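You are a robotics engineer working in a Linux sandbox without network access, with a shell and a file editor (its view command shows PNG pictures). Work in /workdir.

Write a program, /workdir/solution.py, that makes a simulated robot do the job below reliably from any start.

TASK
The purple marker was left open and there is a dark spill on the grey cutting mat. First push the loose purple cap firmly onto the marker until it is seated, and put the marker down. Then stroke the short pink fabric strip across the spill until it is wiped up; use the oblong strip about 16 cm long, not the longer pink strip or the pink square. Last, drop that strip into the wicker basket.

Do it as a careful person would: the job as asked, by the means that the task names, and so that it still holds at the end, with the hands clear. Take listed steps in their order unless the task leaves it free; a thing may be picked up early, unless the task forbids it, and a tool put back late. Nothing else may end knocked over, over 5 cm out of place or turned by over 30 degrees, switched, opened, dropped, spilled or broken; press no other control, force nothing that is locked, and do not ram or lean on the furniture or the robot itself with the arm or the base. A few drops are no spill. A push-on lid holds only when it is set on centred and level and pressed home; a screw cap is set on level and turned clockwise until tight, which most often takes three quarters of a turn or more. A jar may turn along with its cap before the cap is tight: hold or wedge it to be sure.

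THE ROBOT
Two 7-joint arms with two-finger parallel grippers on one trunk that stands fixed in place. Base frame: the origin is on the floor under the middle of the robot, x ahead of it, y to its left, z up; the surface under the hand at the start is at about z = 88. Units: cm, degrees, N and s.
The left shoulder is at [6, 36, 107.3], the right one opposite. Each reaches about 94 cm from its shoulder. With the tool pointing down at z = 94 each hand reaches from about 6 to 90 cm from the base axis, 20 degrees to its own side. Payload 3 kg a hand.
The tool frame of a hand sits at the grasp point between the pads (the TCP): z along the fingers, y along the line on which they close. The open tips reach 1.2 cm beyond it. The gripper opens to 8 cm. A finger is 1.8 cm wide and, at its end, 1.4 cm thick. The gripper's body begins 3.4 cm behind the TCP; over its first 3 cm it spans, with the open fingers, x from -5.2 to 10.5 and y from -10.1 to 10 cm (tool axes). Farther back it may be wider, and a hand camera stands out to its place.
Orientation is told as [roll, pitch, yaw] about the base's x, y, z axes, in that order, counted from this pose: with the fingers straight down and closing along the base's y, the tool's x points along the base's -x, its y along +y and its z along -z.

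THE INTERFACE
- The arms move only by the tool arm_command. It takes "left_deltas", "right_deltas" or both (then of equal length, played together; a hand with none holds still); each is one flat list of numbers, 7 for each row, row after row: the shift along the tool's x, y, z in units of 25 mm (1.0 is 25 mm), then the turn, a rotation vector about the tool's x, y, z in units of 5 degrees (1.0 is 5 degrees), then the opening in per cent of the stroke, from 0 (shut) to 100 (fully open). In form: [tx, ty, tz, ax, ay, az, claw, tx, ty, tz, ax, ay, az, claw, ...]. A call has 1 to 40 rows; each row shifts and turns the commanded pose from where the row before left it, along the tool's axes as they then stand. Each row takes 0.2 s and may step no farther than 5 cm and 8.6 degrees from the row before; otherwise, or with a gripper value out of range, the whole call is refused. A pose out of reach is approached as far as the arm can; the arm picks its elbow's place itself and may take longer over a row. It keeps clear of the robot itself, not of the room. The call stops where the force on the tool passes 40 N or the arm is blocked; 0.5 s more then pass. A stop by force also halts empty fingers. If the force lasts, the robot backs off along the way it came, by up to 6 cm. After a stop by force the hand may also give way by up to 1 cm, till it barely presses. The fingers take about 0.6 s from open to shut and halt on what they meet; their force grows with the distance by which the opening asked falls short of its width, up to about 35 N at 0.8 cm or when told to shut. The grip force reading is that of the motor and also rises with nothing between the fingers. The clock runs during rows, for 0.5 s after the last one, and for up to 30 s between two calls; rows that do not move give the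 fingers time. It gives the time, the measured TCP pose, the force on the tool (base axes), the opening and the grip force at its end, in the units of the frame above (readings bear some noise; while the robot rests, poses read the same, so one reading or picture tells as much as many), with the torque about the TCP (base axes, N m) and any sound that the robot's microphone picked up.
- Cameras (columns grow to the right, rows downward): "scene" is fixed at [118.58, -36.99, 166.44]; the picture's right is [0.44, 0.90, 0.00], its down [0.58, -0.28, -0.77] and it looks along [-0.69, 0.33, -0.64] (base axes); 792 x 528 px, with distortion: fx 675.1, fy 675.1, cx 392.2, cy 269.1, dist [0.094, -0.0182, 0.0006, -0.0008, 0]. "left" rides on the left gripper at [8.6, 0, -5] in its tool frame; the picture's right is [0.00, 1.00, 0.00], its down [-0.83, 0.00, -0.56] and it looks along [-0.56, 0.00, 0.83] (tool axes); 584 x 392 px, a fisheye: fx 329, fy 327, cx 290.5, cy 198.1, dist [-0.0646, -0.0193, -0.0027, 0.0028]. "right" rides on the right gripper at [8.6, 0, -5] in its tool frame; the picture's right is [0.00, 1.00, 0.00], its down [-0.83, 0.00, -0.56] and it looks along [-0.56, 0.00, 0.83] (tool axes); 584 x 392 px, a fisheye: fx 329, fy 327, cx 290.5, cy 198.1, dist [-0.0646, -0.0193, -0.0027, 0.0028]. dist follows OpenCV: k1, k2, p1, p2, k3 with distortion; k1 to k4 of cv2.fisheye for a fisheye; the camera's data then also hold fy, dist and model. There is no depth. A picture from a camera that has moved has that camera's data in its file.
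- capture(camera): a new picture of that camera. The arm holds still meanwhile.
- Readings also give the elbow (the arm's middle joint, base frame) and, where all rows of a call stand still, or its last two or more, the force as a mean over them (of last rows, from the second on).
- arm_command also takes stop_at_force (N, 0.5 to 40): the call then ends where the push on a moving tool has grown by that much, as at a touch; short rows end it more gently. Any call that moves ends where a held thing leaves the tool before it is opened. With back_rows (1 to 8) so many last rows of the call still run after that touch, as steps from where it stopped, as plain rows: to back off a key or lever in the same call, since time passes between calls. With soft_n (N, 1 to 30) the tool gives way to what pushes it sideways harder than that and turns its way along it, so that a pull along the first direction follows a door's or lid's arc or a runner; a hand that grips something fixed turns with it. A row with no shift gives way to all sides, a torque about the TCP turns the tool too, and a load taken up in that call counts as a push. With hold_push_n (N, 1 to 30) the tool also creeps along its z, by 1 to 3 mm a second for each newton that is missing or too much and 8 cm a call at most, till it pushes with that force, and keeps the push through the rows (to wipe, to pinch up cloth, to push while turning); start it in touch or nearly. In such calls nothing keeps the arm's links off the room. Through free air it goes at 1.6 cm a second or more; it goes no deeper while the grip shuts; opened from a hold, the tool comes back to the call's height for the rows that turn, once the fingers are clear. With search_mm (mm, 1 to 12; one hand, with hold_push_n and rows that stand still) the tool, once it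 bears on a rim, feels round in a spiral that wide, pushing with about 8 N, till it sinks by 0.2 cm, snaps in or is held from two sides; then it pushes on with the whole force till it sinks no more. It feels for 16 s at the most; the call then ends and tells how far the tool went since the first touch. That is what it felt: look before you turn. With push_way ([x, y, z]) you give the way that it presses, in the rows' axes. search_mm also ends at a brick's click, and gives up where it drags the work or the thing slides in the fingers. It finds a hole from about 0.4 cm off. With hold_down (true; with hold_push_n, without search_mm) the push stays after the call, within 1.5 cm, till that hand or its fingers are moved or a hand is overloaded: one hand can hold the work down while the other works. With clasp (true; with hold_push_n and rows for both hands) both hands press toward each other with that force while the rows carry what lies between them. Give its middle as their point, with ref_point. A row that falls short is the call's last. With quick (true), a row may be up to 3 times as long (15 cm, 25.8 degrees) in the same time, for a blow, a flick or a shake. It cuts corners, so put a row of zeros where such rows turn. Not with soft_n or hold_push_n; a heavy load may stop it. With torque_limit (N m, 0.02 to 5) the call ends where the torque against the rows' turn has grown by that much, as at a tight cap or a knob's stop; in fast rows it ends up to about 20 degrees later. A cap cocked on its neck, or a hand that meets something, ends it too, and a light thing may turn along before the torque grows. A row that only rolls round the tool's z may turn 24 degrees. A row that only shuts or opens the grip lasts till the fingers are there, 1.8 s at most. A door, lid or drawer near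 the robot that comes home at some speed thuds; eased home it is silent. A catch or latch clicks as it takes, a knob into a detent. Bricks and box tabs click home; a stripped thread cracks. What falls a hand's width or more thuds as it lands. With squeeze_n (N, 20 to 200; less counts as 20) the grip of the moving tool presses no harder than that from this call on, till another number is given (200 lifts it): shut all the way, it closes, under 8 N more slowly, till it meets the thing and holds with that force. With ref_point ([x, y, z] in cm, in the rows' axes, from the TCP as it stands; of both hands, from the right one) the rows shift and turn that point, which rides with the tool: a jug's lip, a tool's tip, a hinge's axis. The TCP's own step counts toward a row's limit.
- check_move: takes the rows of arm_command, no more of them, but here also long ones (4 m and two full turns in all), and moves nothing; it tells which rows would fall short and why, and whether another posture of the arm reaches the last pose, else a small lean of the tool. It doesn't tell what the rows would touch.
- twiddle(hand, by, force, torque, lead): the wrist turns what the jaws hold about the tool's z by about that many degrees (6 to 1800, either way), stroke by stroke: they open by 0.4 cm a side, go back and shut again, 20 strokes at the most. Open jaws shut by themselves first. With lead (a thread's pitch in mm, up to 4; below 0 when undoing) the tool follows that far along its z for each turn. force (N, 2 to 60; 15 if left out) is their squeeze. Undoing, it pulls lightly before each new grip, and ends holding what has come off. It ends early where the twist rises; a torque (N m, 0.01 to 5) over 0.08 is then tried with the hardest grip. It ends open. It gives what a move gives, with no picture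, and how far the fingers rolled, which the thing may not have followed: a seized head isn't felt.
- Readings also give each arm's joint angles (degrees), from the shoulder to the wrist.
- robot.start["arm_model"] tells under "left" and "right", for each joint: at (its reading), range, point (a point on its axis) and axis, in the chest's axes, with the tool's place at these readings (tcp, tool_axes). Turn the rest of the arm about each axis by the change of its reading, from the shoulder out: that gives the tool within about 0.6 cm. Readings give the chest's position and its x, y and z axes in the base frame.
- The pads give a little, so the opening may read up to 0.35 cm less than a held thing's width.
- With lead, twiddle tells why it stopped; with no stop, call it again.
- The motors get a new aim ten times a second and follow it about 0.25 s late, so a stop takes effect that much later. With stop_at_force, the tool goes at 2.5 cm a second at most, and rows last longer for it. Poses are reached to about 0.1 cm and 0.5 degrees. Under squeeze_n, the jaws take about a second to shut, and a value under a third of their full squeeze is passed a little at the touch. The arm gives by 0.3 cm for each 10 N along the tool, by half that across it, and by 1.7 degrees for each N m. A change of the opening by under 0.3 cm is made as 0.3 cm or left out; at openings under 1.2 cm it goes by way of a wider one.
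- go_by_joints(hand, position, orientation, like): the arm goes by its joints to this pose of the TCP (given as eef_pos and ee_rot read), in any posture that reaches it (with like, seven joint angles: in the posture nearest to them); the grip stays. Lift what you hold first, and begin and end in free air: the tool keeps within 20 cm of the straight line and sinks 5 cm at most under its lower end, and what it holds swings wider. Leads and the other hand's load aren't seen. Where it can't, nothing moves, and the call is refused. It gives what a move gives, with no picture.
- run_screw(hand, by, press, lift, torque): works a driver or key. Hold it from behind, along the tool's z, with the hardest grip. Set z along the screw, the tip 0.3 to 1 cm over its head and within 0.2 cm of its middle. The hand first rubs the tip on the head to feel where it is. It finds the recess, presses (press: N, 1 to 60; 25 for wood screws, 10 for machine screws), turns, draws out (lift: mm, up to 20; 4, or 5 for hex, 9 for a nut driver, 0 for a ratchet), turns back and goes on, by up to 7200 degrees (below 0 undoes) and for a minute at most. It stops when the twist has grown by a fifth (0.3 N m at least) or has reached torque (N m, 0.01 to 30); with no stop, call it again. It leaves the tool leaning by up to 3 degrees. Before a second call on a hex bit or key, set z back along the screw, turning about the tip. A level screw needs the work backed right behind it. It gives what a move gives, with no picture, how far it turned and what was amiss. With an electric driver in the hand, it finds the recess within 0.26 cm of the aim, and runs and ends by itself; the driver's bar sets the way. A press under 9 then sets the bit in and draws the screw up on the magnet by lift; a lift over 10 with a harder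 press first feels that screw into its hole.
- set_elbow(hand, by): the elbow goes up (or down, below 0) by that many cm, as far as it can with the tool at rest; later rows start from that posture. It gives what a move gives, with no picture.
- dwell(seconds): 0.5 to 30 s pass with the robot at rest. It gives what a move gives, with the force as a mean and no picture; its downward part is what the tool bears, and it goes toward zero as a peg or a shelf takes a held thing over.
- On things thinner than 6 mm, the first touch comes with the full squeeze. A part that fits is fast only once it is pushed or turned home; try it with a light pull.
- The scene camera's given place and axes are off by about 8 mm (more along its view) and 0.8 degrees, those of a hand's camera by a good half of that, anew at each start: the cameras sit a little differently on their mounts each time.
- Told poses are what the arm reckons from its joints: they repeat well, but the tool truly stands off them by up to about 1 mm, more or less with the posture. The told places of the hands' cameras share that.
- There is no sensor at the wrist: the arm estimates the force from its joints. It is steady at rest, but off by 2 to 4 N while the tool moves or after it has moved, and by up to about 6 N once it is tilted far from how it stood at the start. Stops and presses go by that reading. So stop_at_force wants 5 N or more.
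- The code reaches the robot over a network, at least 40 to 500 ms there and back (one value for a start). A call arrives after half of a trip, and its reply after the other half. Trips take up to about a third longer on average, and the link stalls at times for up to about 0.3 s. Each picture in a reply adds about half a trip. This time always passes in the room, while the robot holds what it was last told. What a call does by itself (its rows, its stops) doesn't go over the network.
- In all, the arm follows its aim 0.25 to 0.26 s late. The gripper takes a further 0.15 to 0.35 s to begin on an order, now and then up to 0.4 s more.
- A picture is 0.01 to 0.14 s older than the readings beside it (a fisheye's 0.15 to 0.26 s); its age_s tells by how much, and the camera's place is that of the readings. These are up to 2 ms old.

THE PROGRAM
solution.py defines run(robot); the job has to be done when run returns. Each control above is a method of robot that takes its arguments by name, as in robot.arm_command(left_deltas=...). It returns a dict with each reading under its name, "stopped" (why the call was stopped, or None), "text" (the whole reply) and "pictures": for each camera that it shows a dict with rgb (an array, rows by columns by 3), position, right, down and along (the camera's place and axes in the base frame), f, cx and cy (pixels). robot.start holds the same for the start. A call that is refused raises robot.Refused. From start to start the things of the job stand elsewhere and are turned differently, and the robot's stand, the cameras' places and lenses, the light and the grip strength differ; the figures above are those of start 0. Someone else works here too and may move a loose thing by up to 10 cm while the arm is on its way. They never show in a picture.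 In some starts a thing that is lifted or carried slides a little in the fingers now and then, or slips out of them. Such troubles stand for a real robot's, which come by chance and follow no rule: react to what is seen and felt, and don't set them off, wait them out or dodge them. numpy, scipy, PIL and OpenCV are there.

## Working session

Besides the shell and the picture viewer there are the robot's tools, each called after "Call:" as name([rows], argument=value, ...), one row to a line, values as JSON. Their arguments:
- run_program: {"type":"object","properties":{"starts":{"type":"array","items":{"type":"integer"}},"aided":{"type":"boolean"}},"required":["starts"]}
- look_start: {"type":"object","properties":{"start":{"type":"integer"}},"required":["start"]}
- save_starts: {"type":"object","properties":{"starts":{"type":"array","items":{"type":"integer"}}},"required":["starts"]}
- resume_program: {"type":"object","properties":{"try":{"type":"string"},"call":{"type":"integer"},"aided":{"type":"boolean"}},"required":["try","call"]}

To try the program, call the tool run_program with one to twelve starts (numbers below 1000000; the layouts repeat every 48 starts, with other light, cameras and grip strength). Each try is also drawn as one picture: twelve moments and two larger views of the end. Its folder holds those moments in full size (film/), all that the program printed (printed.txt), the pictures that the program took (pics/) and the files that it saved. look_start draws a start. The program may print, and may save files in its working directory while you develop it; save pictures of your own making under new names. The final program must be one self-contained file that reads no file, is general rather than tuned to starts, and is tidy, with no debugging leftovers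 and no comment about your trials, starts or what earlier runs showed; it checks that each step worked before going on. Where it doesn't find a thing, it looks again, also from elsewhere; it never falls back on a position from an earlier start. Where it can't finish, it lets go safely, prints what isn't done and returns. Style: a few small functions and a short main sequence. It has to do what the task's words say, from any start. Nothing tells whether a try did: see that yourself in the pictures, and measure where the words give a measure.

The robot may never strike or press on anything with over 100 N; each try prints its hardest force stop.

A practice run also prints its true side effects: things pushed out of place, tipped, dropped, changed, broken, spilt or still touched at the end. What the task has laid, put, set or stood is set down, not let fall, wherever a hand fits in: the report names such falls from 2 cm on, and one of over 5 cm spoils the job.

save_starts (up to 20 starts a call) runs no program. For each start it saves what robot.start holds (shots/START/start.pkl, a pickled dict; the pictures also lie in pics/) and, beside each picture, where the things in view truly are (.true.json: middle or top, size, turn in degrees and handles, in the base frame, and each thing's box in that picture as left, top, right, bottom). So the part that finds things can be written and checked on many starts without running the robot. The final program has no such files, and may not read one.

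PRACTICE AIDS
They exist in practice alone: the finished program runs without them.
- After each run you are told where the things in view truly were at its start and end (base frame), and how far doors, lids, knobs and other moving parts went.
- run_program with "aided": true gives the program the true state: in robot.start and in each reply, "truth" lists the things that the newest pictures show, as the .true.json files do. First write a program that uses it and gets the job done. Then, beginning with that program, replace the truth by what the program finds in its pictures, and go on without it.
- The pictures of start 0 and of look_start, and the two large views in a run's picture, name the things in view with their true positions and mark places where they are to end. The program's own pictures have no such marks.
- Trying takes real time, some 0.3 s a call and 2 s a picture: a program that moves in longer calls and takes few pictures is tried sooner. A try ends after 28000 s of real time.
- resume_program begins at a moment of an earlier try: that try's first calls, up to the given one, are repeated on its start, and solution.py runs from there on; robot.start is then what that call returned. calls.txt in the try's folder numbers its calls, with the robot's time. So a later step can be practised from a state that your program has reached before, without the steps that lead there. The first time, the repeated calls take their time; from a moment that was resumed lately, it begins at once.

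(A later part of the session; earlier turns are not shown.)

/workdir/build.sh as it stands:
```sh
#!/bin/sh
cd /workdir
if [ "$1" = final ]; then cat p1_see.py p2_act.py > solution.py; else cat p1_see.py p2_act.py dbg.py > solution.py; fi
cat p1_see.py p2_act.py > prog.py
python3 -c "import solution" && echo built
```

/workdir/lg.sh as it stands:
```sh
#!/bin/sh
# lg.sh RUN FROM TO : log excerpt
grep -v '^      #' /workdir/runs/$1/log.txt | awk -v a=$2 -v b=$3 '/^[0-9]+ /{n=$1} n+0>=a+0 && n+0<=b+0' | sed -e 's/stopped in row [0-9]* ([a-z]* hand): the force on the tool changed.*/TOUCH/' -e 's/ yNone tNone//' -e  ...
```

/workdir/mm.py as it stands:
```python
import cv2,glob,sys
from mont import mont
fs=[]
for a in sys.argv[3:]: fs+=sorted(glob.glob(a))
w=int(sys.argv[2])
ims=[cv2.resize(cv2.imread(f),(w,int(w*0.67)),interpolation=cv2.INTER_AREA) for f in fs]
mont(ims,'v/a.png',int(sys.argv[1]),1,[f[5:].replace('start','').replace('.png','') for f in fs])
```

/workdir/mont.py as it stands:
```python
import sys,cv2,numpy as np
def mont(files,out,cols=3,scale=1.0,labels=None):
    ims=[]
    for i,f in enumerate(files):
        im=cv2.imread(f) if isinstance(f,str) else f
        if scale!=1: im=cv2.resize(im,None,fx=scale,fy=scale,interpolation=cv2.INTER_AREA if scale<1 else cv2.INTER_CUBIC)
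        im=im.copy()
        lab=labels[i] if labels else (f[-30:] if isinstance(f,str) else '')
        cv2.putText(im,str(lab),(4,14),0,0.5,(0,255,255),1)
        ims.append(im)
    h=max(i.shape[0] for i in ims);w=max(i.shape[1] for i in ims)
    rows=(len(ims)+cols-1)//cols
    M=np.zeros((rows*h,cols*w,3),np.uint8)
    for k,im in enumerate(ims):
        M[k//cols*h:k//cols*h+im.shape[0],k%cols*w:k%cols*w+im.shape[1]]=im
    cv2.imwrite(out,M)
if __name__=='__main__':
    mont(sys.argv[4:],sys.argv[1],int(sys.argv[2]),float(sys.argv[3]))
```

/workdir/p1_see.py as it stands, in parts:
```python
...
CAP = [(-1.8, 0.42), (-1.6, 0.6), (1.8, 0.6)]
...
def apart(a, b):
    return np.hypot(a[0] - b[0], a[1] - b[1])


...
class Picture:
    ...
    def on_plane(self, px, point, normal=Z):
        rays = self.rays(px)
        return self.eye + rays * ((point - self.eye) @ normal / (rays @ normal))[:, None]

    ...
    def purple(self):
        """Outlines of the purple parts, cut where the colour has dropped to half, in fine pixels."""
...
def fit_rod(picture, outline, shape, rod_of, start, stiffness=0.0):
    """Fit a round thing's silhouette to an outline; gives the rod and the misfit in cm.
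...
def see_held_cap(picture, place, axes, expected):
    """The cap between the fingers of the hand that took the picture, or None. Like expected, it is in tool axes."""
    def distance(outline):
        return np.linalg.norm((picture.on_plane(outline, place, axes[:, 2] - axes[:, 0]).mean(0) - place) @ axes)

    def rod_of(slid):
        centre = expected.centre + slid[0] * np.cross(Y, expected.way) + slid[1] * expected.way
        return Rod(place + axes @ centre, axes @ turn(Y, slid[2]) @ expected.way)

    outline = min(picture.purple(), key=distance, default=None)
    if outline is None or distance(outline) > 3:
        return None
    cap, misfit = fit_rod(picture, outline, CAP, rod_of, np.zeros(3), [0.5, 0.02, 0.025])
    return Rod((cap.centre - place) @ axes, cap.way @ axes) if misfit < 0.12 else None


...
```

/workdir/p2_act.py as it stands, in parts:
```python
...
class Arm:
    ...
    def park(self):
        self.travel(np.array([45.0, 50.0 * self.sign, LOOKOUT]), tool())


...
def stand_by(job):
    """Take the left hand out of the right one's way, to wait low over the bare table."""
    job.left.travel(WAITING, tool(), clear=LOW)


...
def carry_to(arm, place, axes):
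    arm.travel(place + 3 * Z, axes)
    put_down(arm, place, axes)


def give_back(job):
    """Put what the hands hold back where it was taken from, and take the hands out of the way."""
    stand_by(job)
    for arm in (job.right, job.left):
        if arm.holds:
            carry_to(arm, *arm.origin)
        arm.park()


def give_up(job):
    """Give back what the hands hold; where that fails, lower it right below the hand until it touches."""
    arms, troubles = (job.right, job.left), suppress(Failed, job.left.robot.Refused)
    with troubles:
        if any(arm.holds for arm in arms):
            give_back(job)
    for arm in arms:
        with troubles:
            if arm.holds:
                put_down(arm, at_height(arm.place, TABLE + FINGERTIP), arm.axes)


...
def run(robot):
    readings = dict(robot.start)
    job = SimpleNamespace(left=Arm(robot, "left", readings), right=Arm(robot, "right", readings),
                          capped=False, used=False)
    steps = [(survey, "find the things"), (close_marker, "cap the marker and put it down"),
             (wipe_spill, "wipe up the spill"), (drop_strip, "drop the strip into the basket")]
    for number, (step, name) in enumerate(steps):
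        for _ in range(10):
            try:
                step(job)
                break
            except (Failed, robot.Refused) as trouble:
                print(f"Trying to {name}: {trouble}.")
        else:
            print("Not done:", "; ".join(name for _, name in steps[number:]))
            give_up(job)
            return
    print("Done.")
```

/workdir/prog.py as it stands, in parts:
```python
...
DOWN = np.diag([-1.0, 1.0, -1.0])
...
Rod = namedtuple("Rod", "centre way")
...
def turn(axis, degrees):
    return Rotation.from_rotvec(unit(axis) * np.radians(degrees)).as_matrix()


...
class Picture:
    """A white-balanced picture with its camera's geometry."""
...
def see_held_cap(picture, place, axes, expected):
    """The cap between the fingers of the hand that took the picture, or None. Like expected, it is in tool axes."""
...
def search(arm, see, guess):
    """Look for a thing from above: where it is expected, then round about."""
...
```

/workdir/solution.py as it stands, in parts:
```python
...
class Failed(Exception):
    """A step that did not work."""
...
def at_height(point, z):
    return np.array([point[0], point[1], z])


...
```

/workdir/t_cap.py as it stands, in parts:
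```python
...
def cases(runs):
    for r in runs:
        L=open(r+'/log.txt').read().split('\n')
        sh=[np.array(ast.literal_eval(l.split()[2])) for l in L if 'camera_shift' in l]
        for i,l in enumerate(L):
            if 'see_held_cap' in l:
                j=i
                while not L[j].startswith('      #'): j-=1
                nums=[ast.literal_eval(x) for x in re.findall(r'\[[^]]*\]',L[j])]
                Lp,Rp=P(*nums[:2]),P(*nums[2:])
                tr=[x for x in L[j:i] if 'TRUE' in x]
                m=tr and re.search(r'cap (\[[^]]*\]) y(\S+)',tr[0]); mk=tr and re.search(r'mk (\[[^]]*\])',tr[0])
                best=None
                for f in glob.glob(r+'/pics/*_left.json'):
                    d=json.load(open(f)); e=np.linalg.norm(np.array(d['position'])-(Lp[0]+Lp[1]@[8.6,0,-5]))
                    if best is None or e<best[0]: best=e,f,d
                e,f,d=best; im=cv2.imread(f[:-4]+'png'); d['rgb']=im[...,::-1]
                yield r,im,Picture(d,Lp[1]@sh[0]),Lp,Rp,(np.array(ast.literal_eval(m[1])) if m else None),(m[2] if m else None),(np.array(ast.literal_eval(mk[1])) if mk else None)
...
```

```bash
cd /workdir && ./lg.sh 032_start58 39 47 230; echo; ./lg.sh 032_start38 84 99 250; echo; ./lg.sh 032_start48 88 97 250
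```

```text
39 t73.4 L push_cap_on>line_up>stand_by>travel rows 1  [42.03,66.02,96.48] [-0.1,-0.1,-0.1] F [1.6,0.5,-0.3] gap 1.18 0.93 gf 24.6 
40 t76.2 R push_cap_on>line_up>travel rows 9  [52.02,9.94,102.97] [-0.2,-25.1,70.0] F [-0.9,-2.3,1.0] gap 1.18 0.93 gf 25.1 
41 t79.1 L push_cap_on>line_up rows 11  [58.83,28.42,111.34] [-64.9,0.0,-20.2] F [0.7,2.9,0.2] gap 1.18 0.93 gf 25.1 
42 t80.8 L push_cap_on>line_up rows 5  [56.31,21.57,107.88] [-65.0,-0.5,-19.6] F [0.3,2.3,0.4] gap 1.18 0.93 gf 25.0 
43 capture left push_cap_on>line_up
      TRUE mk [52.0,10.1,102.1] y-10.0 t65 | cap [56.1,20.5,107.4] y-116.0 t65
      -> see_held_cap None 0.2s
      -> see_held_marker ([51.93,9.81,102.16] [0.31,0.86,0.4]) 0.0s
44 t84.7 L push_cap_on>line_up>give_back>stand_by>travel rows 13  [42.13,66.06,96.67] [0.5,0.0,-0.2] F [1.5,-1.1,0.1] gap 1.18 0.93 gf 25.7 
45 t87.8 R push_cap_on>line_up>give_back>carry_to>travel rows 11  [41.9,14.93,92.42] [0.3,-0.1,31.9] F [0.0,-0.4,-1.0] gap 1.18 0.93 gf 24.6 
46 t89.7 R push_cap_on>line_up>give_back>carry_to>put_down rows 1 {'stop_at_force': 6} [41.94,14.92,89.37] [0.4,0.0,31.4] F [0.4,-0.8,0.0] gap 1.18 0.93 gf 25.1 
47 t91.0 R push_cap_on>line_up>give_back>carry_to>put_down>grip rows 1  [41.93,14.92,89.39] [-0.1,-0.2,31.4] F [0.2,-0.2,-0.2] gap 1.18 3.03 gf 0.0 

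84 capture right take_marker>approach
      TRUE mk [43.4,17.3,88.5] y128.0 t90 | cap [42.0,65.9,95.3] y-150.0 t1
      -> see_marker ([43.56,17.43,88.55] [0.78,0.62,0.0]) 0.0s
85 t165.4 R take_marker>pick>travel rows 1  [43.58,17.43,96.46] [0.1,-0.1,38.2] F [-0.2,-0.2,1.7] gap 1.2 3.0 gf 0.1 
86 t169.3 R take_marker>pick rows 4 {'stop_at_force': 8} [43.5,17.48,89.35] [0.1,-0.1,38.2] F [-1.3,-0.9,-0.2] gap 1.2 3.0 gf 0.1 
87 capture right take_marker>pick
      TRUE mk [43.4,17.3,88.5] y128.0 t90 | cap [42.0,65.9,95.3] y-150.0 t1
      -> shows_purple 1.0 0.0s
88 t171.6 R take_marker>pick>grip rows 1  [43.51,17.46,89.38] [-0.4,-0.2,38.2] F [-1.6,-1.1,-0.3] gap 1.2 0.92 gf 25.0 
89 t173.2 R take_marker>pick>rise rows 3  [43.61,17.37,96.42] [-0.4,-0.2,38.1] F [-1.0,-1.4,-2.4] gap 1.2 0.92 gf 25.1 
90 t175.1 L push_cap_on>line_up>stand_by>travel rows 1  [41.95,66.02,96.56] [0.1,0.2,0.1] F [1.1,0.6,-1.0] gap 1.2 0.92 gf 25.3 
91 t177.6 R push_cap_on>line_up>travel rows 8  [52.03,10.04,103.08] [0.5,-25.1,70.1] F [-2.9,0.9,1.4] gap 1.2 0.9 gf 25.2 
92 t181.5 L push_cap_on>line_up rows 11  [58.54,28.64,111.55] [-65.2,0.4,-20.0] F [-1.0,-0.3,-3.7] gap 1.2 0.9 gf 24.7 
93 t182.9 L push_cap_on>line_up rows 5  [57.0,23.93,109.14] [-64.9,0.3,-19.7] F [-1.4,-1.5,-3.1] gap 0.0 0.9 gf 19.7 heard: thud; stopped in row 4 (left hand): the held thing left the tool; the commanded pose is now the measured one
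!! Trying to cap the marker and put it down: a held thing slipped out of the fingers.
94 t187.1 L take_cap>give_back>stand_by>travel rows 12  [42.09,65.91,96.52] [-0.2,0.1,0.2] F [0.3,-0.5,-1.5] gap 0.0 0.9 gf 19.3 
95 t189.8 R take_cap>give_back>carry_to>travel rows 9  [43.55,17.45,92.36] [0.1,-0.2,38.5] F [-2.0,0.0,-0.9] gap 0.0 0.9 gf 24.8 
96 t192.0 R take_cap>give_back>carry_to>put_down rows 1 {'stop_at_force': 6} [43.61,17.43,90.27] [-0.1,0.3,38.5] F [-1.0,1.0,1.4] gap 0.0 0.0 gf 18.7 stopped in row 1 (right hand): the held thing left the tool; the commanded pose is now the measured 
!! Trying to cap the marker and put it down: a held thing slipped out of the fingers.
97 t197.6 R take_cap>park>travel rows 22  [44.9,-50.17,120.8] [0.2,0.0,-0.1] F [-0.2,2.6,-1.3] gap 0.0 0.0 gf 19.0 
98 t202.3 L take_cap>approach>travel rows 15  [55.01,17.59,103.09] [-0.1,-0.1,0.0] F [-0.2,-0.5,-2.5] gap 3.0 0.0 gf 0.1 
99 capture left take_cap>approach
      TRUE mk [43.3,17.3,88.5] y128.0 t90 | cap [55.0,18.4,90.1] y166.0 t0
      -> see_cap ([55.11,18.46,89.8] [-0.0,-0.0,-1.0]) 0.1s

88 t180.3 R drop_strip>take_strip rows 4 {'stop_at_force': 8} [70.04,12.0,90.15] [0.0,-13.1,37.1] F [0.1,-2.3,0.6] gap 3.99 4.03 gf 0.0 
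89 capture right drop_strip>take_strip
      TRUE mk [42.7,15.1,88.6] y-86.0 t90 | cap [48.3,15.3,88.6] y-89.0 t90
90 t182.9 R drop_strip>take_strip>press rows 8 {'hold_push_n': 8, 'hold_down': True} [70.14,12.14,89.76] [0.2,-13.1,37.1] F [-2.5,-4.7,6.7] gap 3.99 4.03 gf 0.1 
91 t189.9 R drop_strip>take_strip>press rows 8 {'hold_push_n': 8, 'hold_down': True} [70.19,12.32,89.76] [0.0,-12.8,37.1] F [-3.0,-3.1,8.2] gap 3.99 0.32 gf 2.8 
92 t191.0 R drop_strip>rise rows 9  [69.73,11.86,96.05] [-0.2,-13.2,37.1] F [0.9,-0.4,-1.9] gap 3.99 0.0 gf 17.3 stopped in row 3 (right hand): the held thing left the tool; the commanded pose is now the measured one
!! Trying to drop the strip into the basket: a held thing slipped out of the fingers.
93 t191.9 L drop_strip>take_strip>park>travel rows 1  [44.98,50.02,121.06] [0.1,-0.1,-0.2] F [-0.3,-0.9,-0.2] gap 3.99 0.0 gf 0.0 
94 t193.4 R drop_strip>take_strip>approach>travel rows 2  [69.7,11.88,103.02] [-0.1,-13.0,37.1] F [-0.1,-1.7,0.1] gap 3.99 3.99 gf 0.0 
95 capture right drop_strip>take_strip>approach
      TRUE mk [42.7,15.1,88.6] y-86.0 t90 | cap [48.3,15.3,88.6] y-89.0 t90
      -> see_used_strip ([68.85,11.79,88.3] [1.0,0.1,0.0] [8.14,7.57] 39.4) 0.0s
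96 t194.9 R drop_strip>take_strip>approach>travel rows 2  [68.88,11.84,96.48] [-0.2,-13.0,37.1] F [0.0,-1.9,1.1] gap 3.99 3.99 gf 0.1 
97 capture right drop_strip>take_strip>approach
      TRUE mk [42.7,15.1,88.6] y-86.0 t90 | cap [48.3,15.3,88.6] y-89.0 t90
      -> see_used_strip ([68.85,11.73,88.3] [0.99,0.11,0.0] [8.1,7.52] 39.03) 0.0s
```

```bash
cd /workdir && cat t_held.py | head -50; ls runs/032_start58/pics | grep left.png | tr '\n' ' '; grep -n "capture left" runs/032_start58/log.txt | cut -c1-60 | tr '\n' ';'; cat tr.py | head -40
```

```text
from prog import *
import pickle
from tr import start
from pads import pose
np.set_printoptions(precision=2,suppress=True)
d=start(0)
t,R=pose(d,'left'); sh=camera_shift(Picture(d['pictures']['left']),t,R,8.0); print(sh)
def P(p,r): return np.array(p),Rotation.from_euler('xyz',r,degrees=True).as_matrix()@DOWN
Rp=P([47.94, 16.18, 101.08],[-0.2, -25.0, 70.0])
for f,L in [('im03_left_up',P([40.08, 25.19, 97.81],[0.0, 0.2, 2.0])),('im08_left_pre9',P([52.77, 29.65, 106.94],[-65.1, -0.1, -20.0])),('im09_left_pre',P([51.1, 25.2, 104.45],[-65.0, -0.1, -20.0]))]:
    p=Picture(pickle.load(open(f'runs/004_start0/{f}.pkl','rb'))['pictures']['left'],L[1]@sh)
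    c=see_held_cap(p,*L); m=see_held_marker(p,*Rp)
    print(f,c,None if m is None else ((m.centre-Rp[0])@Rp[1],m.way@Rp[1]))
    if m: print(facing(m,Rp[1][:,1],c,1.0),L)
000_left.png 004_left.png 007_left.png 010_left.png 013_left.png 055_left.png 074_left.png 077_left.png 079_left.png 083_left.png 106_left.png 128_left.png 130_left.png 132_left.png 148_left.png 150_left.png 12:3 capture left survey>look_down_on;21:6 capture left close_marker>take_cap>approach;26:8 capture left close_marker>take_cap>approach;33:11 capture left close_marker>take_cap>pick;106:43 capture left close_marker>push_cap_on>line_up;139:57 capture left close_marker>take_cap>approach;144:59 capture left close_marker>take_cap>approach;149:61 capture left close_marker>take_cap>approach>search>lo;156:64 capture left close_marker>take_cap>pick;199:83 capture left close_marker>push_cap_on>line_up;240:101 capture left wipe_spill>take_strip>approach;247:103 capture left wipe_spill>take_strip>approach;254:105 capture left wipe_spill>take_strip;282:118 capture left wipe_spill;289:120 capture left wipe_spill;import json,pickle,numpy as np
def truth(s):
    T={}
    for c in ['scene','left','right']:
        for t in json.load(open(f'shots/{s}/pics/000_{c}.true.json'))['things']:
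            T.setdefault(t['name'],t)
    return T
def start(s): return pickle.load(open(f'shots/{s}/start.pkl','rb'))
```

```bash
cd /workdir && python3 mm.py 2 600 runs/032_start58/pics/055_left.png runs/032_start58/pics/106_left.png runs/032_start58/pics/077_left.png runs/032_start58/pics/010_left.png; ./lg.sh 032_start58 0 0 200; ./lg.sh 032_start58 57 61 200;  ./lg.sh 032_start58 83 83 200; cat runs/032_start58/pics/055_left.json | tr -d ' \n' | cut -c1-600
```

```text
      TRUE mk [43.2,6.2,88.5] y-92.0 t90 | cap [39.1,16.3,89.8] y-92.0 t0
      -> camera_shift [0.02,0.35,0.19] 0.0s
      -> camera_shift [-0.24,0.32,0.12] 0.0s
      -> see_basket ([39.6,-15.2,99.0] [-0.95,0.31,0.0]) 0.2s
57 capture left take_cap>approach
      TRUE mk [41.7,14.8,88.5] y-59.0 t90 | cap [39.1,16.3,89.8] y-92.0 t0
      -> see_cap ([38.84,16.15,89.8] [-0.0,-0.0,-1.0]) 0.0s
58 t116.5 L take_cap>approach>travel rows 2  [38.87,16.17,96.54] [-0.3,0.1,0.1] F [0.5,0.7,1.5] gap 3.0 3.03 gf 0.1 
59 capture left take_cap>approach
      TRUE mk [41.7,14.8,88.5] y-59.0 t90 | cap [39.1,16.3,89.8] y-92.0 t0
      -> see_cap None 0.0s
60 t119.0 L take_cap>approach>search>look_down_on>travel rows 7  [38.72,16.06,121.03] [0.1,19.6,-0.1] F [1.1,1.6,0.1] gap 3.0 3.03 gf 0.0 
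61 capture left take_cap>approach>search>look_down_on
      TRUE mk [41.7,14.8,88.5] y-59.0 t90 | cap [39.1,16.3,89.8] y-92.0 t0
      -> see_cap ([38.77,16.06,89.8] [-0.0,-0.0,-1.0]) 0.0s
83 capture left push_cap_on>line_up
      TRUE mk [52.0,10.3,102.1] y-11.0 t65 | cap [56.0,20.6,107.5] y-120.0 t65
      -> see_held_cap ([-0.29,0.0,1.12] [0.0,0.0,1.0]) 0.0s
      -> see_held_marker ([51.89,10.1,102.22] [0.32,0.86,0.4]) 0.0s
{"position":[49.73,28.73,109.97],"right":[0.1495,0.3946,-0.9066],"down":[0.9484,0.202,0.2443],"along":[0.2795,-0.8963,-0.3441],"f":329.0,"cx":290.5,"cy":198.1,"fy":327.0,"dist":[-0.0646,-0.0193,-0.0027,0.0028],"model":"fisheye","age_s":0.239}
```

View /workdir/v/a.png

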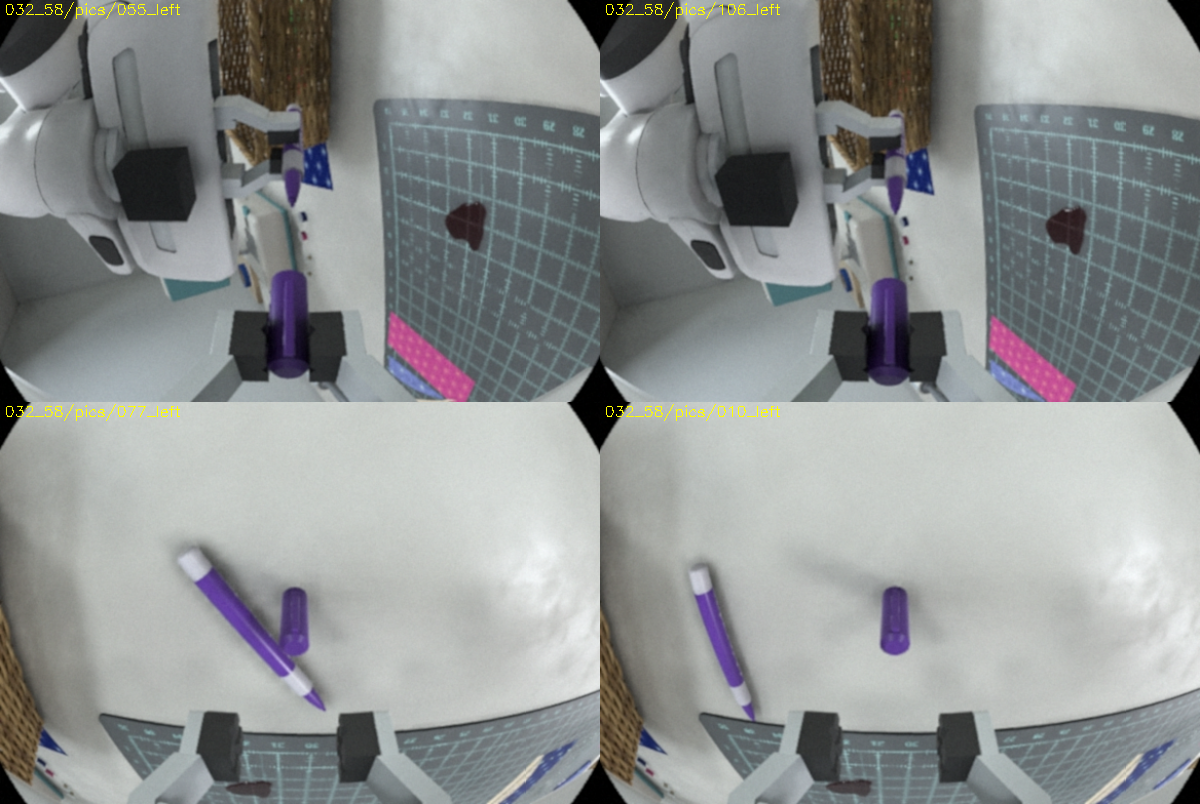

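```bash
cd /workdir && cat > t_h2.py <<'E'
from prog import *
import prog, json, glob, re, sys
from PIL import Image
np.set_printoptions(precision=2,suppress=True)
def load(f):
    d=json.load(open(f)); d['rgb']=np.array(Image.open(f[:-4]+'png').convert('RGB')); return d
cases=[]
for lg in sorted(glob.glob('runs/0[1-9]*/log.txt')):
    if int(lg[5:8])<19: continue
    L=open(lg).read().split('\n'); sh=None; pose=None
    js=sorted(j for j in glob.glob(lg[:-7]+'pics/*_left.json'))
    n=0
    for i,l in enumerate(L):
        if 'camera_shift' in l and sh is None: sh=np.array(eval(l.split()[2]))
        if l.startswith('      # ['): pose=[np.array(eval(x)) for x in re.findall(r'\[[^\]]*\]',l)]
        if 'capture left' in l:
            n+=1
            if l.endswith('line_up') and sh is not None and n<len(js):
                m=re.search(r'cap (\[[^\]]*\])',' '.join(L[i+1:i+6])); 
                cases.append((js[n],sh,pose,np.array(eval(m.group(1))) if m else None))
fr=prog.fit_rod; last={}
def spy(p,o,*a): r=fr(p,o,*a); last.update(o=o,m=r[1],rod=r[0]); return r
prog.fit_rod=spy
tiles=[]
for f,sh,pose,tc in cases:
    t,R=pose[0],Rotation.from_euler('xyz',pose[1],degrees=True).as_matrix()@DOWN
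    d=load(f)
    if np.linalg.norm(np.array(d['position'])-(t+R@[8.6,0,-5]))>0.5: continue
    p=Picture(d,R@sh); last.clear()
    exp=Rod(1.1*Z,Z)
    if tc is not None and ((tc-t)@R)[0]>0.45: exp=Rod(np.array([0.7,0,0.85])@turn(Y,15),np.array([0.966,0,0.259]))
    c=see_held_cap(p,t,R,exp)
    if not last: print(f,'no outline'); continue
    im=np.clip(d['rgb']*1.5,0,255).astype(np.uint8); im=cv2.resize(im,None,fx=2,fy=2); cv2.polylines(im,[(last['o']*2+0.5).astype(np.int32)],True,(0,255,0))
    tile=im[500:784,490:680].copy(); cv2.putText(tile,f[5:17].replace('start','')+' %.3f'%last['m'],(2,14),0,0.45,(255,0,0))
    tiles.append((last['m'],tile,f,None if tc is None else (last['rod'].centre-tc)@R))
tiles.sort(key=lambda x:-x[0])
print(len(tiles),np.array([x[0] for x in tiles]).round(3).tolist())
for x in tiles[:8]: print(x[2],x[3])
E=np.array([x[3] for x in tiles if x[3] is not None]); print('err mean',E.mean(0),'sd',E.std(0),'max',np.abs(E).max(0))
Image.fromarray(np.vstack([np.hstack([x[1] for x in tiles[i:i+6]]) for i in (0,6)])).save('v/a.png')
E
python3 t_h2.py
```

```text
41 [0.703, 0.09, 0.073, 0.07, 0.069, 0.046, 0.039, 0.039, 0.038, 0.038, 0.036, 0.035, 0.034, 0.032, 0.032, 0.029, 0.026, 0.025, 0.025, 0.024, 0.022, 0.022, 0.022, 0.021, 0.02, 0.02, 0.02, 0.02, 0.019, 0.019, 0.018, 0.016, 0.016, 0.015, 0.015, 0.015, 0.014, 0.013, 0.013, 0.013, 0.012]
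runs/032_start58/pics/055_left.json [-1.76  0.02  0.17]
runs/027_start19/pics/099_left.json [-0.26 -0.03  0.6 ]
runs/024_start31/pics/103_left.json [-0.34  0.03  0.68]
runs/024_start26/pics/089_left.json [-0.2   0.05  0.65]
runs/024_start13/pics/083_left.json [-0.38 -0.08  0.68]
runs/022_start26/pics/037_left.json [ 0.23  0.07 -0.05]
runs/022_start24/pics/068_left.json [-0.01 -0.09  0.08]
runs/019_start15/pics/031_left.json [0.17 0.   0.04]
err mean [ 0.01 -0.01  0.1 ] sd [0.31 0.05 0.19] max [1.76 0.1  0.68]
```

View /workdir/v/a.png

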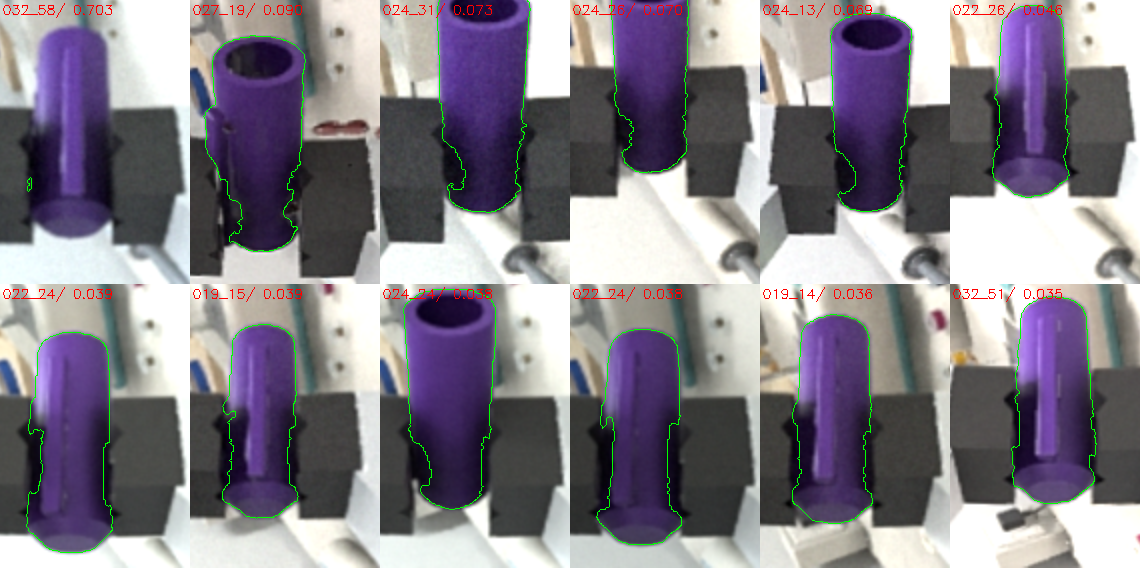

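```bash
cd /workdir && python3 - <<'E'
s=open('p1_see.py').read()
old='''    outline = min(picture.purple(), key=distance, default=None)
    if outline is None or distance(outline) > 3:
        return None
    cap, misfit = fit_rod(picture, outline, CAP, rod_of, np.zeros(3), [0.5, 0.02, 0.025])
'''
assert old in s
s=s.replace(old,'''    parts = [c for c in picture.purple() if cv2.contourArea(c) > 150 and distance(c) < 2.5]
    if not parts:
        return None
    cap, misfit = fit_rod(picture, np.vstack(parts), CAP, rod_of, np.zeros(3), [0.5, 0.02, 0.025])
''')
open('p1_see.py','w').write(s)
s=open('p2_act.py').read()
old=s[s.index("def give_back("):s.index("def give_up(")]
s=s.replace(old,'''def give_back(job):
    """Put what the hands hold back where it was taken from, but not onto the marker, and park the hands."""
    stand_by(job)
    for arm in (job.right, job.left):
        if arm.holds:
            place, axes = arm.origin
            if arm is job.left and apart(place, job.marker.centre) < 9:
                place = np.array([place[0], job.marker.centre[1] + 10, place[2]])
            carry_to(arm, place, axes)
        arm.park()


''')
s=s.replace("        for _ in range(10):\n            try:","        for _ in range(15):\n            try:")
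open('p2_act.py','w').write(s)
E
./build.sh && python3 t_h2.py | head -3 && cat > t_h3.py <<'E'
exec(open('t_h2.py').read().split("fr=prog.fit_rod")[0])
near=[];far=[]
for f,sh,pose,tc in cases:
    t,R=pose[0],Rotation.from_euler('xyz',pose[1],degrees=True).as_matrix()@DOWN
    d=load(f)
    if np.linalg.norm(np.array(d['position'])-(t+R@[8.6,0,-5]))>0.5: continue
    p=Picture(d,R@sh)
    ds=sorted(np.linalg.norm(p.on_plane(c,t,R[:,2]-R[:,0]).mean(0)-t) for c in p.purple() if cv2.contourArea(c)>150)
    near.append(ds[0]); far+=ds[1:2]
print('cap',np.sort(near)[-6:],'next',np.sort(far)[:6])
E
python3 t_h3.py
```

```text
built
41 [0.09, 0.073, 0.07, 0.069, 0.046, 0.039, 0.039, 0.038, 0.038, 0.036, 0.035, 0.034, 0.032, 0.032, 0.029, 0.026, 0.025, 0.025, 0.024, 0.022, 0.022, 0.022, 0.021, 0.02, 0.02, 0.02, 0.02, 0.019, 0.019, 0.018, 0.018, 0.016, 0.016, 0.015, 0.015, 0.015, 0.014, 0.013, 0.013, 0.013, 0.012]
runs/027_start19/pics/099_left.json [-0.26 -0.03  0.6 ]
runs/024_start31/pics/103_left.json [-0.34  0.03  0.68]
cap [0.96 1.26 1.29 1.31 1.31 1.39] next [4.69 4.7  4.71 4.72 4.72 4.74]
```

```bash
cd /workdir && sed -i 's/exp=Rod(np.array(\[0.7,0,0.85\])@turn(Y,15),np.array(\[0.966,0,0.259\]))/exp=Rod(np.array([-0.7,0,-0.85])@tool(0,-15),np.array([-1.,0,0])@tool(0,-15))/' t_h2.py && python3 t_h2.py | sed -n '1p;$p' | cut -c1-200 && cat > x7.py <<'E'


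_n = [0]
_gb = give_back
def push_cap_on(job):
    _n[0] += 1
    if _n[0] == 1:
        job.left.origin = (at_height(job.marker.centre + 2 * Y, job.left.origin[0][2]), job.left.origin[1])
        _gb(job); job.cap = Rod(job.marker.centre + 10 * Y, -Z)
    raise Failed("forced")
def give_back(job): raise Failed("forced")
E
cat x7.py >> solution.py && python3 -c "import solution"
```

```text
41 [0.09, 0.073, 0.07, 0.069, 0.046, 0.039, 0.039, 0.038, 0.038, 0.036, 0.035, 0.034, 0.032, 0.032, 0.029, 0.026, 0.025, 0.025, 0.024, 0.022, 0.022, 0.022, 0.021, 0.02, 0.02, 0.02, 0.02, 0.019, 0.019,
err mean [ 0.06 -0.01  0.09] sd [0.14 0.05 0.19] max [0.38 0.1  0.68]
```

Call:
run_program(starts=[55], aided=true)

```text
start 55: the program ran to its end; ended at 117 s after 64 calls; force stops 0; side effects: none; picture: runs/033_start55/film.png
truly, at the start (base frame, cm): purple fabric marker middle [44.7, 8.4, 88.5], turned -95.0 degrees; short pink fabric strip middle [82.0, 8.2, 88.3], its own corners [[80.1, 16.6, 88.3], [77.5, 0.8, 88.3], [83.7, -0.2, 88.3], [86.4, 15.7, 88.3]], 100% lying open; wicker basket middle [50.6, -21.2, 93.5], turned 107.0 degrees; thread tension dial middle [71.7, -36.4, 112.3], turned to 90.0 degrees (shut 0.0, open 180.0); thread take-up lever middle [72.6, -40.2, 114.1], slid to 0.0 (shut -0.1, open 4.0); start and stop key middle [72.4, -35.9, 105.5], slid to -0.0 (shut 0.0, open 0.3); backstitch key middle [72.2, -38.3, 105.5], slid to -0.0 (shut 0.0, open 0.3); needle bar middle [76.4, -37.9, 102.9], slid to 0.0 (shut 0.0, open 3.0); blue star square middle [57.3, -16.7, 88.0], its own corners [[51.6, -11.0, 88.0], [51.6, -22.4, 88.0], [63.0, -22.4, 88.0], [63.0, -11.0, 88.0]], 100% lying open; red dotted scrap middle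 [48.1, -16.7, 88.9], its own corners [[49.4, -20.8, 88.9], [51.6, -14.2, 88.9], [46.9, -12.5, 88.9], [44.7, -19.2, 88.8]], 100% lying open; green dotted scrap middle [51.9, -26.0, 88.9], its own corners [[56.2, -27.0, 88.9], [51.5, -21.8, 88.9], [47.7, -25.0, 88.9], [52.4, -30.3, 88.9]], 100% lying open; presser bar middle [78.1, -38.0, 102.3], slid to 0.8 (shut 0.0, open 0.8); purple marker cap middle [41.2, 18.8, 89.8], turned -95.0 degrees; bobbin cover middle [69.8, -37.3, 95.5], slid to 0.0 (shut 0.0, open 3.4); bobbin middle [69.3, -23.2, 88.6], turned -95.0 degrees; pink flower square middle [55.7, -30.6, 88.0], its own corners [[51.3, -23.8, 88.0], [48.9, -35.0, 88.0], [60.0, -37.4, 88.0], [62.4, -26.3, 88.0]], 100% lying open
truly, at the end (base frame, cm): purple fabric marker middle [44.8, 8.3, 88.5], turned -96.0 degrees; short pink fabric strip middle [82.0, 8.2, 88.3], its own corners [[80.1, 16.6, 88.3], [77.5, 0.8, 88.3], [83.7, -0.2, 88.3], [86.4, 15.7, 88.3]], 100% lying open; wicker basket middle [50.6, -21.2, 93.5], turned 107.0 degrees; purple marker cap middle [42.1, 65.8, 89.8], turned -95.0 degrees; red dotted scrap middle [48.1, -16.7, 88.9], its own corners [[49.4, -20.8, 88.9], [51.6, -14.2, 88.9], [46.9, -12.5, 88.9], [44.7, -19.2, 88.8]], 100% lying open; blue star square middle [57.3, -16.7, 88.0], its own corners [[51.6, -11.0, 88.0], [51.6, -22.4, 88.0], [63.0, -22.4, 88.0], [63.0, -11.0, 88.0]], 100% lying open; long pink fabric strip middle [71.4, 84.6, 88.3], its own corners [[59.7, 86.8, 88.3], [60.3, 80.4, 88.3], [82.7, 82.4, 88.3], [82.9, 88.7, 88.3]], 100% lying open; green dotted scrap middle [51.9, -26.0, 88.9], its own corners [[56.2, -27.0, 88.9], [51.5, -21.8, 88.9], [47.7, -25.0, 88.9], [52.4, -30.3, 88.9]], 100% lying open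; clear quilting ruler middle [78.9, 60.0, 88.5], turned -95.0 degrees; bobbin middle [69.3, -23.2, 88.6], turned -95.0 degrees; pink flower square middle [55.7, -30.6, 88.0], its own corners [[51.3, -23.8, 88.0], [48.9, -35.0, 88.0], [60.0, -37.4, 88.0], [62.4, -26.3, 88.0]], 100% lying open; blue and cream quilt unit middle [81.1, 53.1, 88.3], its own corners [[68.0, 59.8, 88.3], [67.2, 48.9, 88.3], [93.7, 46.6, 88.3], [94.6, 57.5, 88.3]], 100% lying open; blue fabric offcut middle [87.4, 6.9, 88.3], its own corners [[86.4, 12.2, 88.3], [86.1, 0.1, 88.3], [89.7, 0.0, 88.3], [88.8, 6.9, 88.3]], 100% lying open; bobbin middle [73.4, -24.7, 88.6], turned -95.0 degrees
truly, parts that move: thread tension dial turns from 0 (shut) to 180 (open) degrees: 90 at the start, 90 to 90 on the way, 90 at the end; thread take-up lever slides from -1 (shut) to 40 (open) mm: 0 at the start, 0 to 0 on the way, 0 at the end; start and stop key slides from 0 (shut) to 3 (open) mm: -0 at the start, -0 to -0 on the way, -0 at the end; backstitch key slides from 0 (shut) to 3 (open) mm: -0 at the start, -0 to -0 on the way, -0 at the end; needle bar slides from 0 (shut) to 30 (open) mm: 0 at the start, 0 to 0 on the way, 0 at the end; presser bar slides from 0 (shut) to 8 (open) mm: 8 at the start, 8 to 8 on the way, 8 at the end; bobbin cover slides from 0 (shut) to 34 (open) mm: 0 at the start, 0 to 0 on the way, 0 at the end; sewing speed slider slides from 0 (shut) to 44 (open) mm: 0 at the start, 0 to 0 on the way, 0 at the end
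[36 t67] Trying to cap the marker and put it down: forced.
[58 t102] Trying to cap the marker and put it down: forced.
[58 t102] Trying to cap the marker and put it down: forced.
[58 t102] Trying to cap the marker and put it down: forced.
[58 t102] Trying to cap the marker and put it down: forced.
[58 t102] Trying to cap the marker and put it down: forced.
[58 t102] Trying to cap the marker and put it down: forced.
[58 t102] Trying to cap the marker and put it down: forced.
[58 t102] Trying to cap the marker and put it down: forced.
[58 t102] Trying to cap the marker and put it down: forced.
[58 t102] Trying to cap the marker and put it down: forced.
[58 t102] Trying to cap the marker and put it down: forced.
[58 t102] Trying to cap the marker and put it down: forced.
[58 t102] Trying to cap the marker and put it down: forced.
[58 t102] Trying to cap the marker and put it down: forced.
[58 t102] Not done: cap the marker and put it down; wipe up the spill; drop the strip into the basket
```

```bash
cd /workdir && grep -n "exp=" t_h2.py; grep -h "see_held_cap" runs/024_start{13,26,31}/log.txt runs/027_start19/log.txt runs/032_start38/log.txt; sed -i 's/if tc is not None and ((tc-t)@R)\[0\]>0.45: exp=.*/if tc is not None and ((tc-t)@R)[0]>0.45: exp=Rod(np.array([-0.7,0,-0.85])@tool(0,-15),np.array([-1.,0,0])@tool(0,-15)); print("lying",f,(tc-t)@R,exp)/' t_h2.py; python3 t_h2.py | cut -c1-220
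```

```text
30:    exp=Rod(1.1*Z,Z)
31:    if tc is not None and ((tc-t)@R)[0]>0.45: exp=Rod(np.array([-0.7,0,-0.85])@tool(0,-15),np.array([-1.,0,0])@tool(0,-15))
      -> see_held_cap ([0.46,-0.0,1.01] [0.97,0.0,0.25]) 0.0s
      -> see_held_cap ([0.5,0.0,1.04] [0.97,-0.0,0.23]) 0.0s
      -> see_held_cap ([0.45,-0.0,1.1] [0.96,-0.0,0.27]) 0.0s
      -> see_held_cap ([0.54,0.0,0.95] [0.97,0.0,0.24]) 0.0s
      -> see_held_cap ([0.09,0.0,1.19] [0.01,0.0,1.0]) 0.0s
lying runs/024_start24/pics/100_left.json [0.55 0.02 0.95] Rod(centre=array([0.46, 0.  , 1.  ]), way=array([0.97, 0.  , 0.26]))
41 [0.09, 0.073, 0.07, 0.069, 0.046, 0.039, 0.039, 0.038, 0.038, 0.036, 0.035, 0.034, 0.032, 0.032, 0.029, 0.026, 0.025, 0.025, 0.024, 0.022, 0.022, 0.022, 0.021, 0.02, 0.02, 0.02, 0.02, 0.019, 0.019, 0.018, 0.018, 0.016
runs/027_start19/pics/099_left.json [-0.26 -0.03  0.6 ]
runs/024_start31/pics/103_left.json [-0.34  0.03  0.68]
runs/024_start26/pics/089_left.json [-0.2   0.05  0.65]
runs/024_start13/pics/083_left.json [-0.38 -0.08  0.68]
runs/022_start26/pics/037_left.json [ 0.23  0.07 -0.05]
runs/022_start24/pics/068_left.json [-0.01 -0.09  0.08]
runs/019_start15/pics/031_left.json [0.17 0.   0.04]
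runs/024_start24/pics/100_left.json [ 0.01 -0.02  0.07]
err mean [ 0.06 -0.01  0.09] sd [0.14 0.05 0.19] max [0.38 0.1  0.68]
```

```bash
cd /workdir && sed -i 's/if tc is not None and ((tc-t)@R)\[0\]>0.45:/if f[5:8] in ("024","027"):/; s/; print("lying".*//' t_h2.py; python3 t_h2.py | sed -n '1p;$p' | cut -c1-120; ./build.sh final && awk 'length>120{print FNR": "length}' solution.py; md5sum solution.py; grep -n "truth\|open(\|pickle" solution.py; tail -25 solution.py
```

```text
41 [0.046, 0.042, 0.039, 0.039, 0.038, 0.038, 0.037, 0.036, 0.035, 0.034, 0.032, 0.032, 0.029, 0.029, 0.026, 0.025, 0.02
err mean [ 0.1  -0.01  0.04] sd [0.08 0.05 0.05] max [0.28 0.1  0.13]
built
bbee71c8a92a1ce3e74261da09b507e8  solution.py
    job.strip = find(see_strip, job.left, views)
    views.insert(0, job.left.look_down_on(find(see_marker, job.left, views).centre + 5 * Y))
    job.marker = job.home = find(see_marker, job.left, views)
    job.cap = find(see_cap, job.left, views)
    job.spill = job.remains = find(see_spill, job.left, views)


def run(robot):
    readings = dict(robot.start)
    job = SimpleNamespace(left=Arm(robot, "left", readings), right=Arm(robot, "right", readings),
                          capped=False, used=False)
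    steps = [(survey, "find the things"), (close_marker, "cap the marker and put it down"),
             (wipe_spill, "wipe up the spill"), (drop_strip, "drop the strip into the basket")]
    for number, (step, name) in enumerate(steps):
        for _ in range(15):
            try:
                step(job)
                break
            except (Failed, robot.Refused) as trouble:
                print(f"Trying to {name}: {trouble}.")
        else:
            print("Not done:", "; ".join(name for _, name in steps[number:]))
            give_up(job)
            return
    print("Done.")
```

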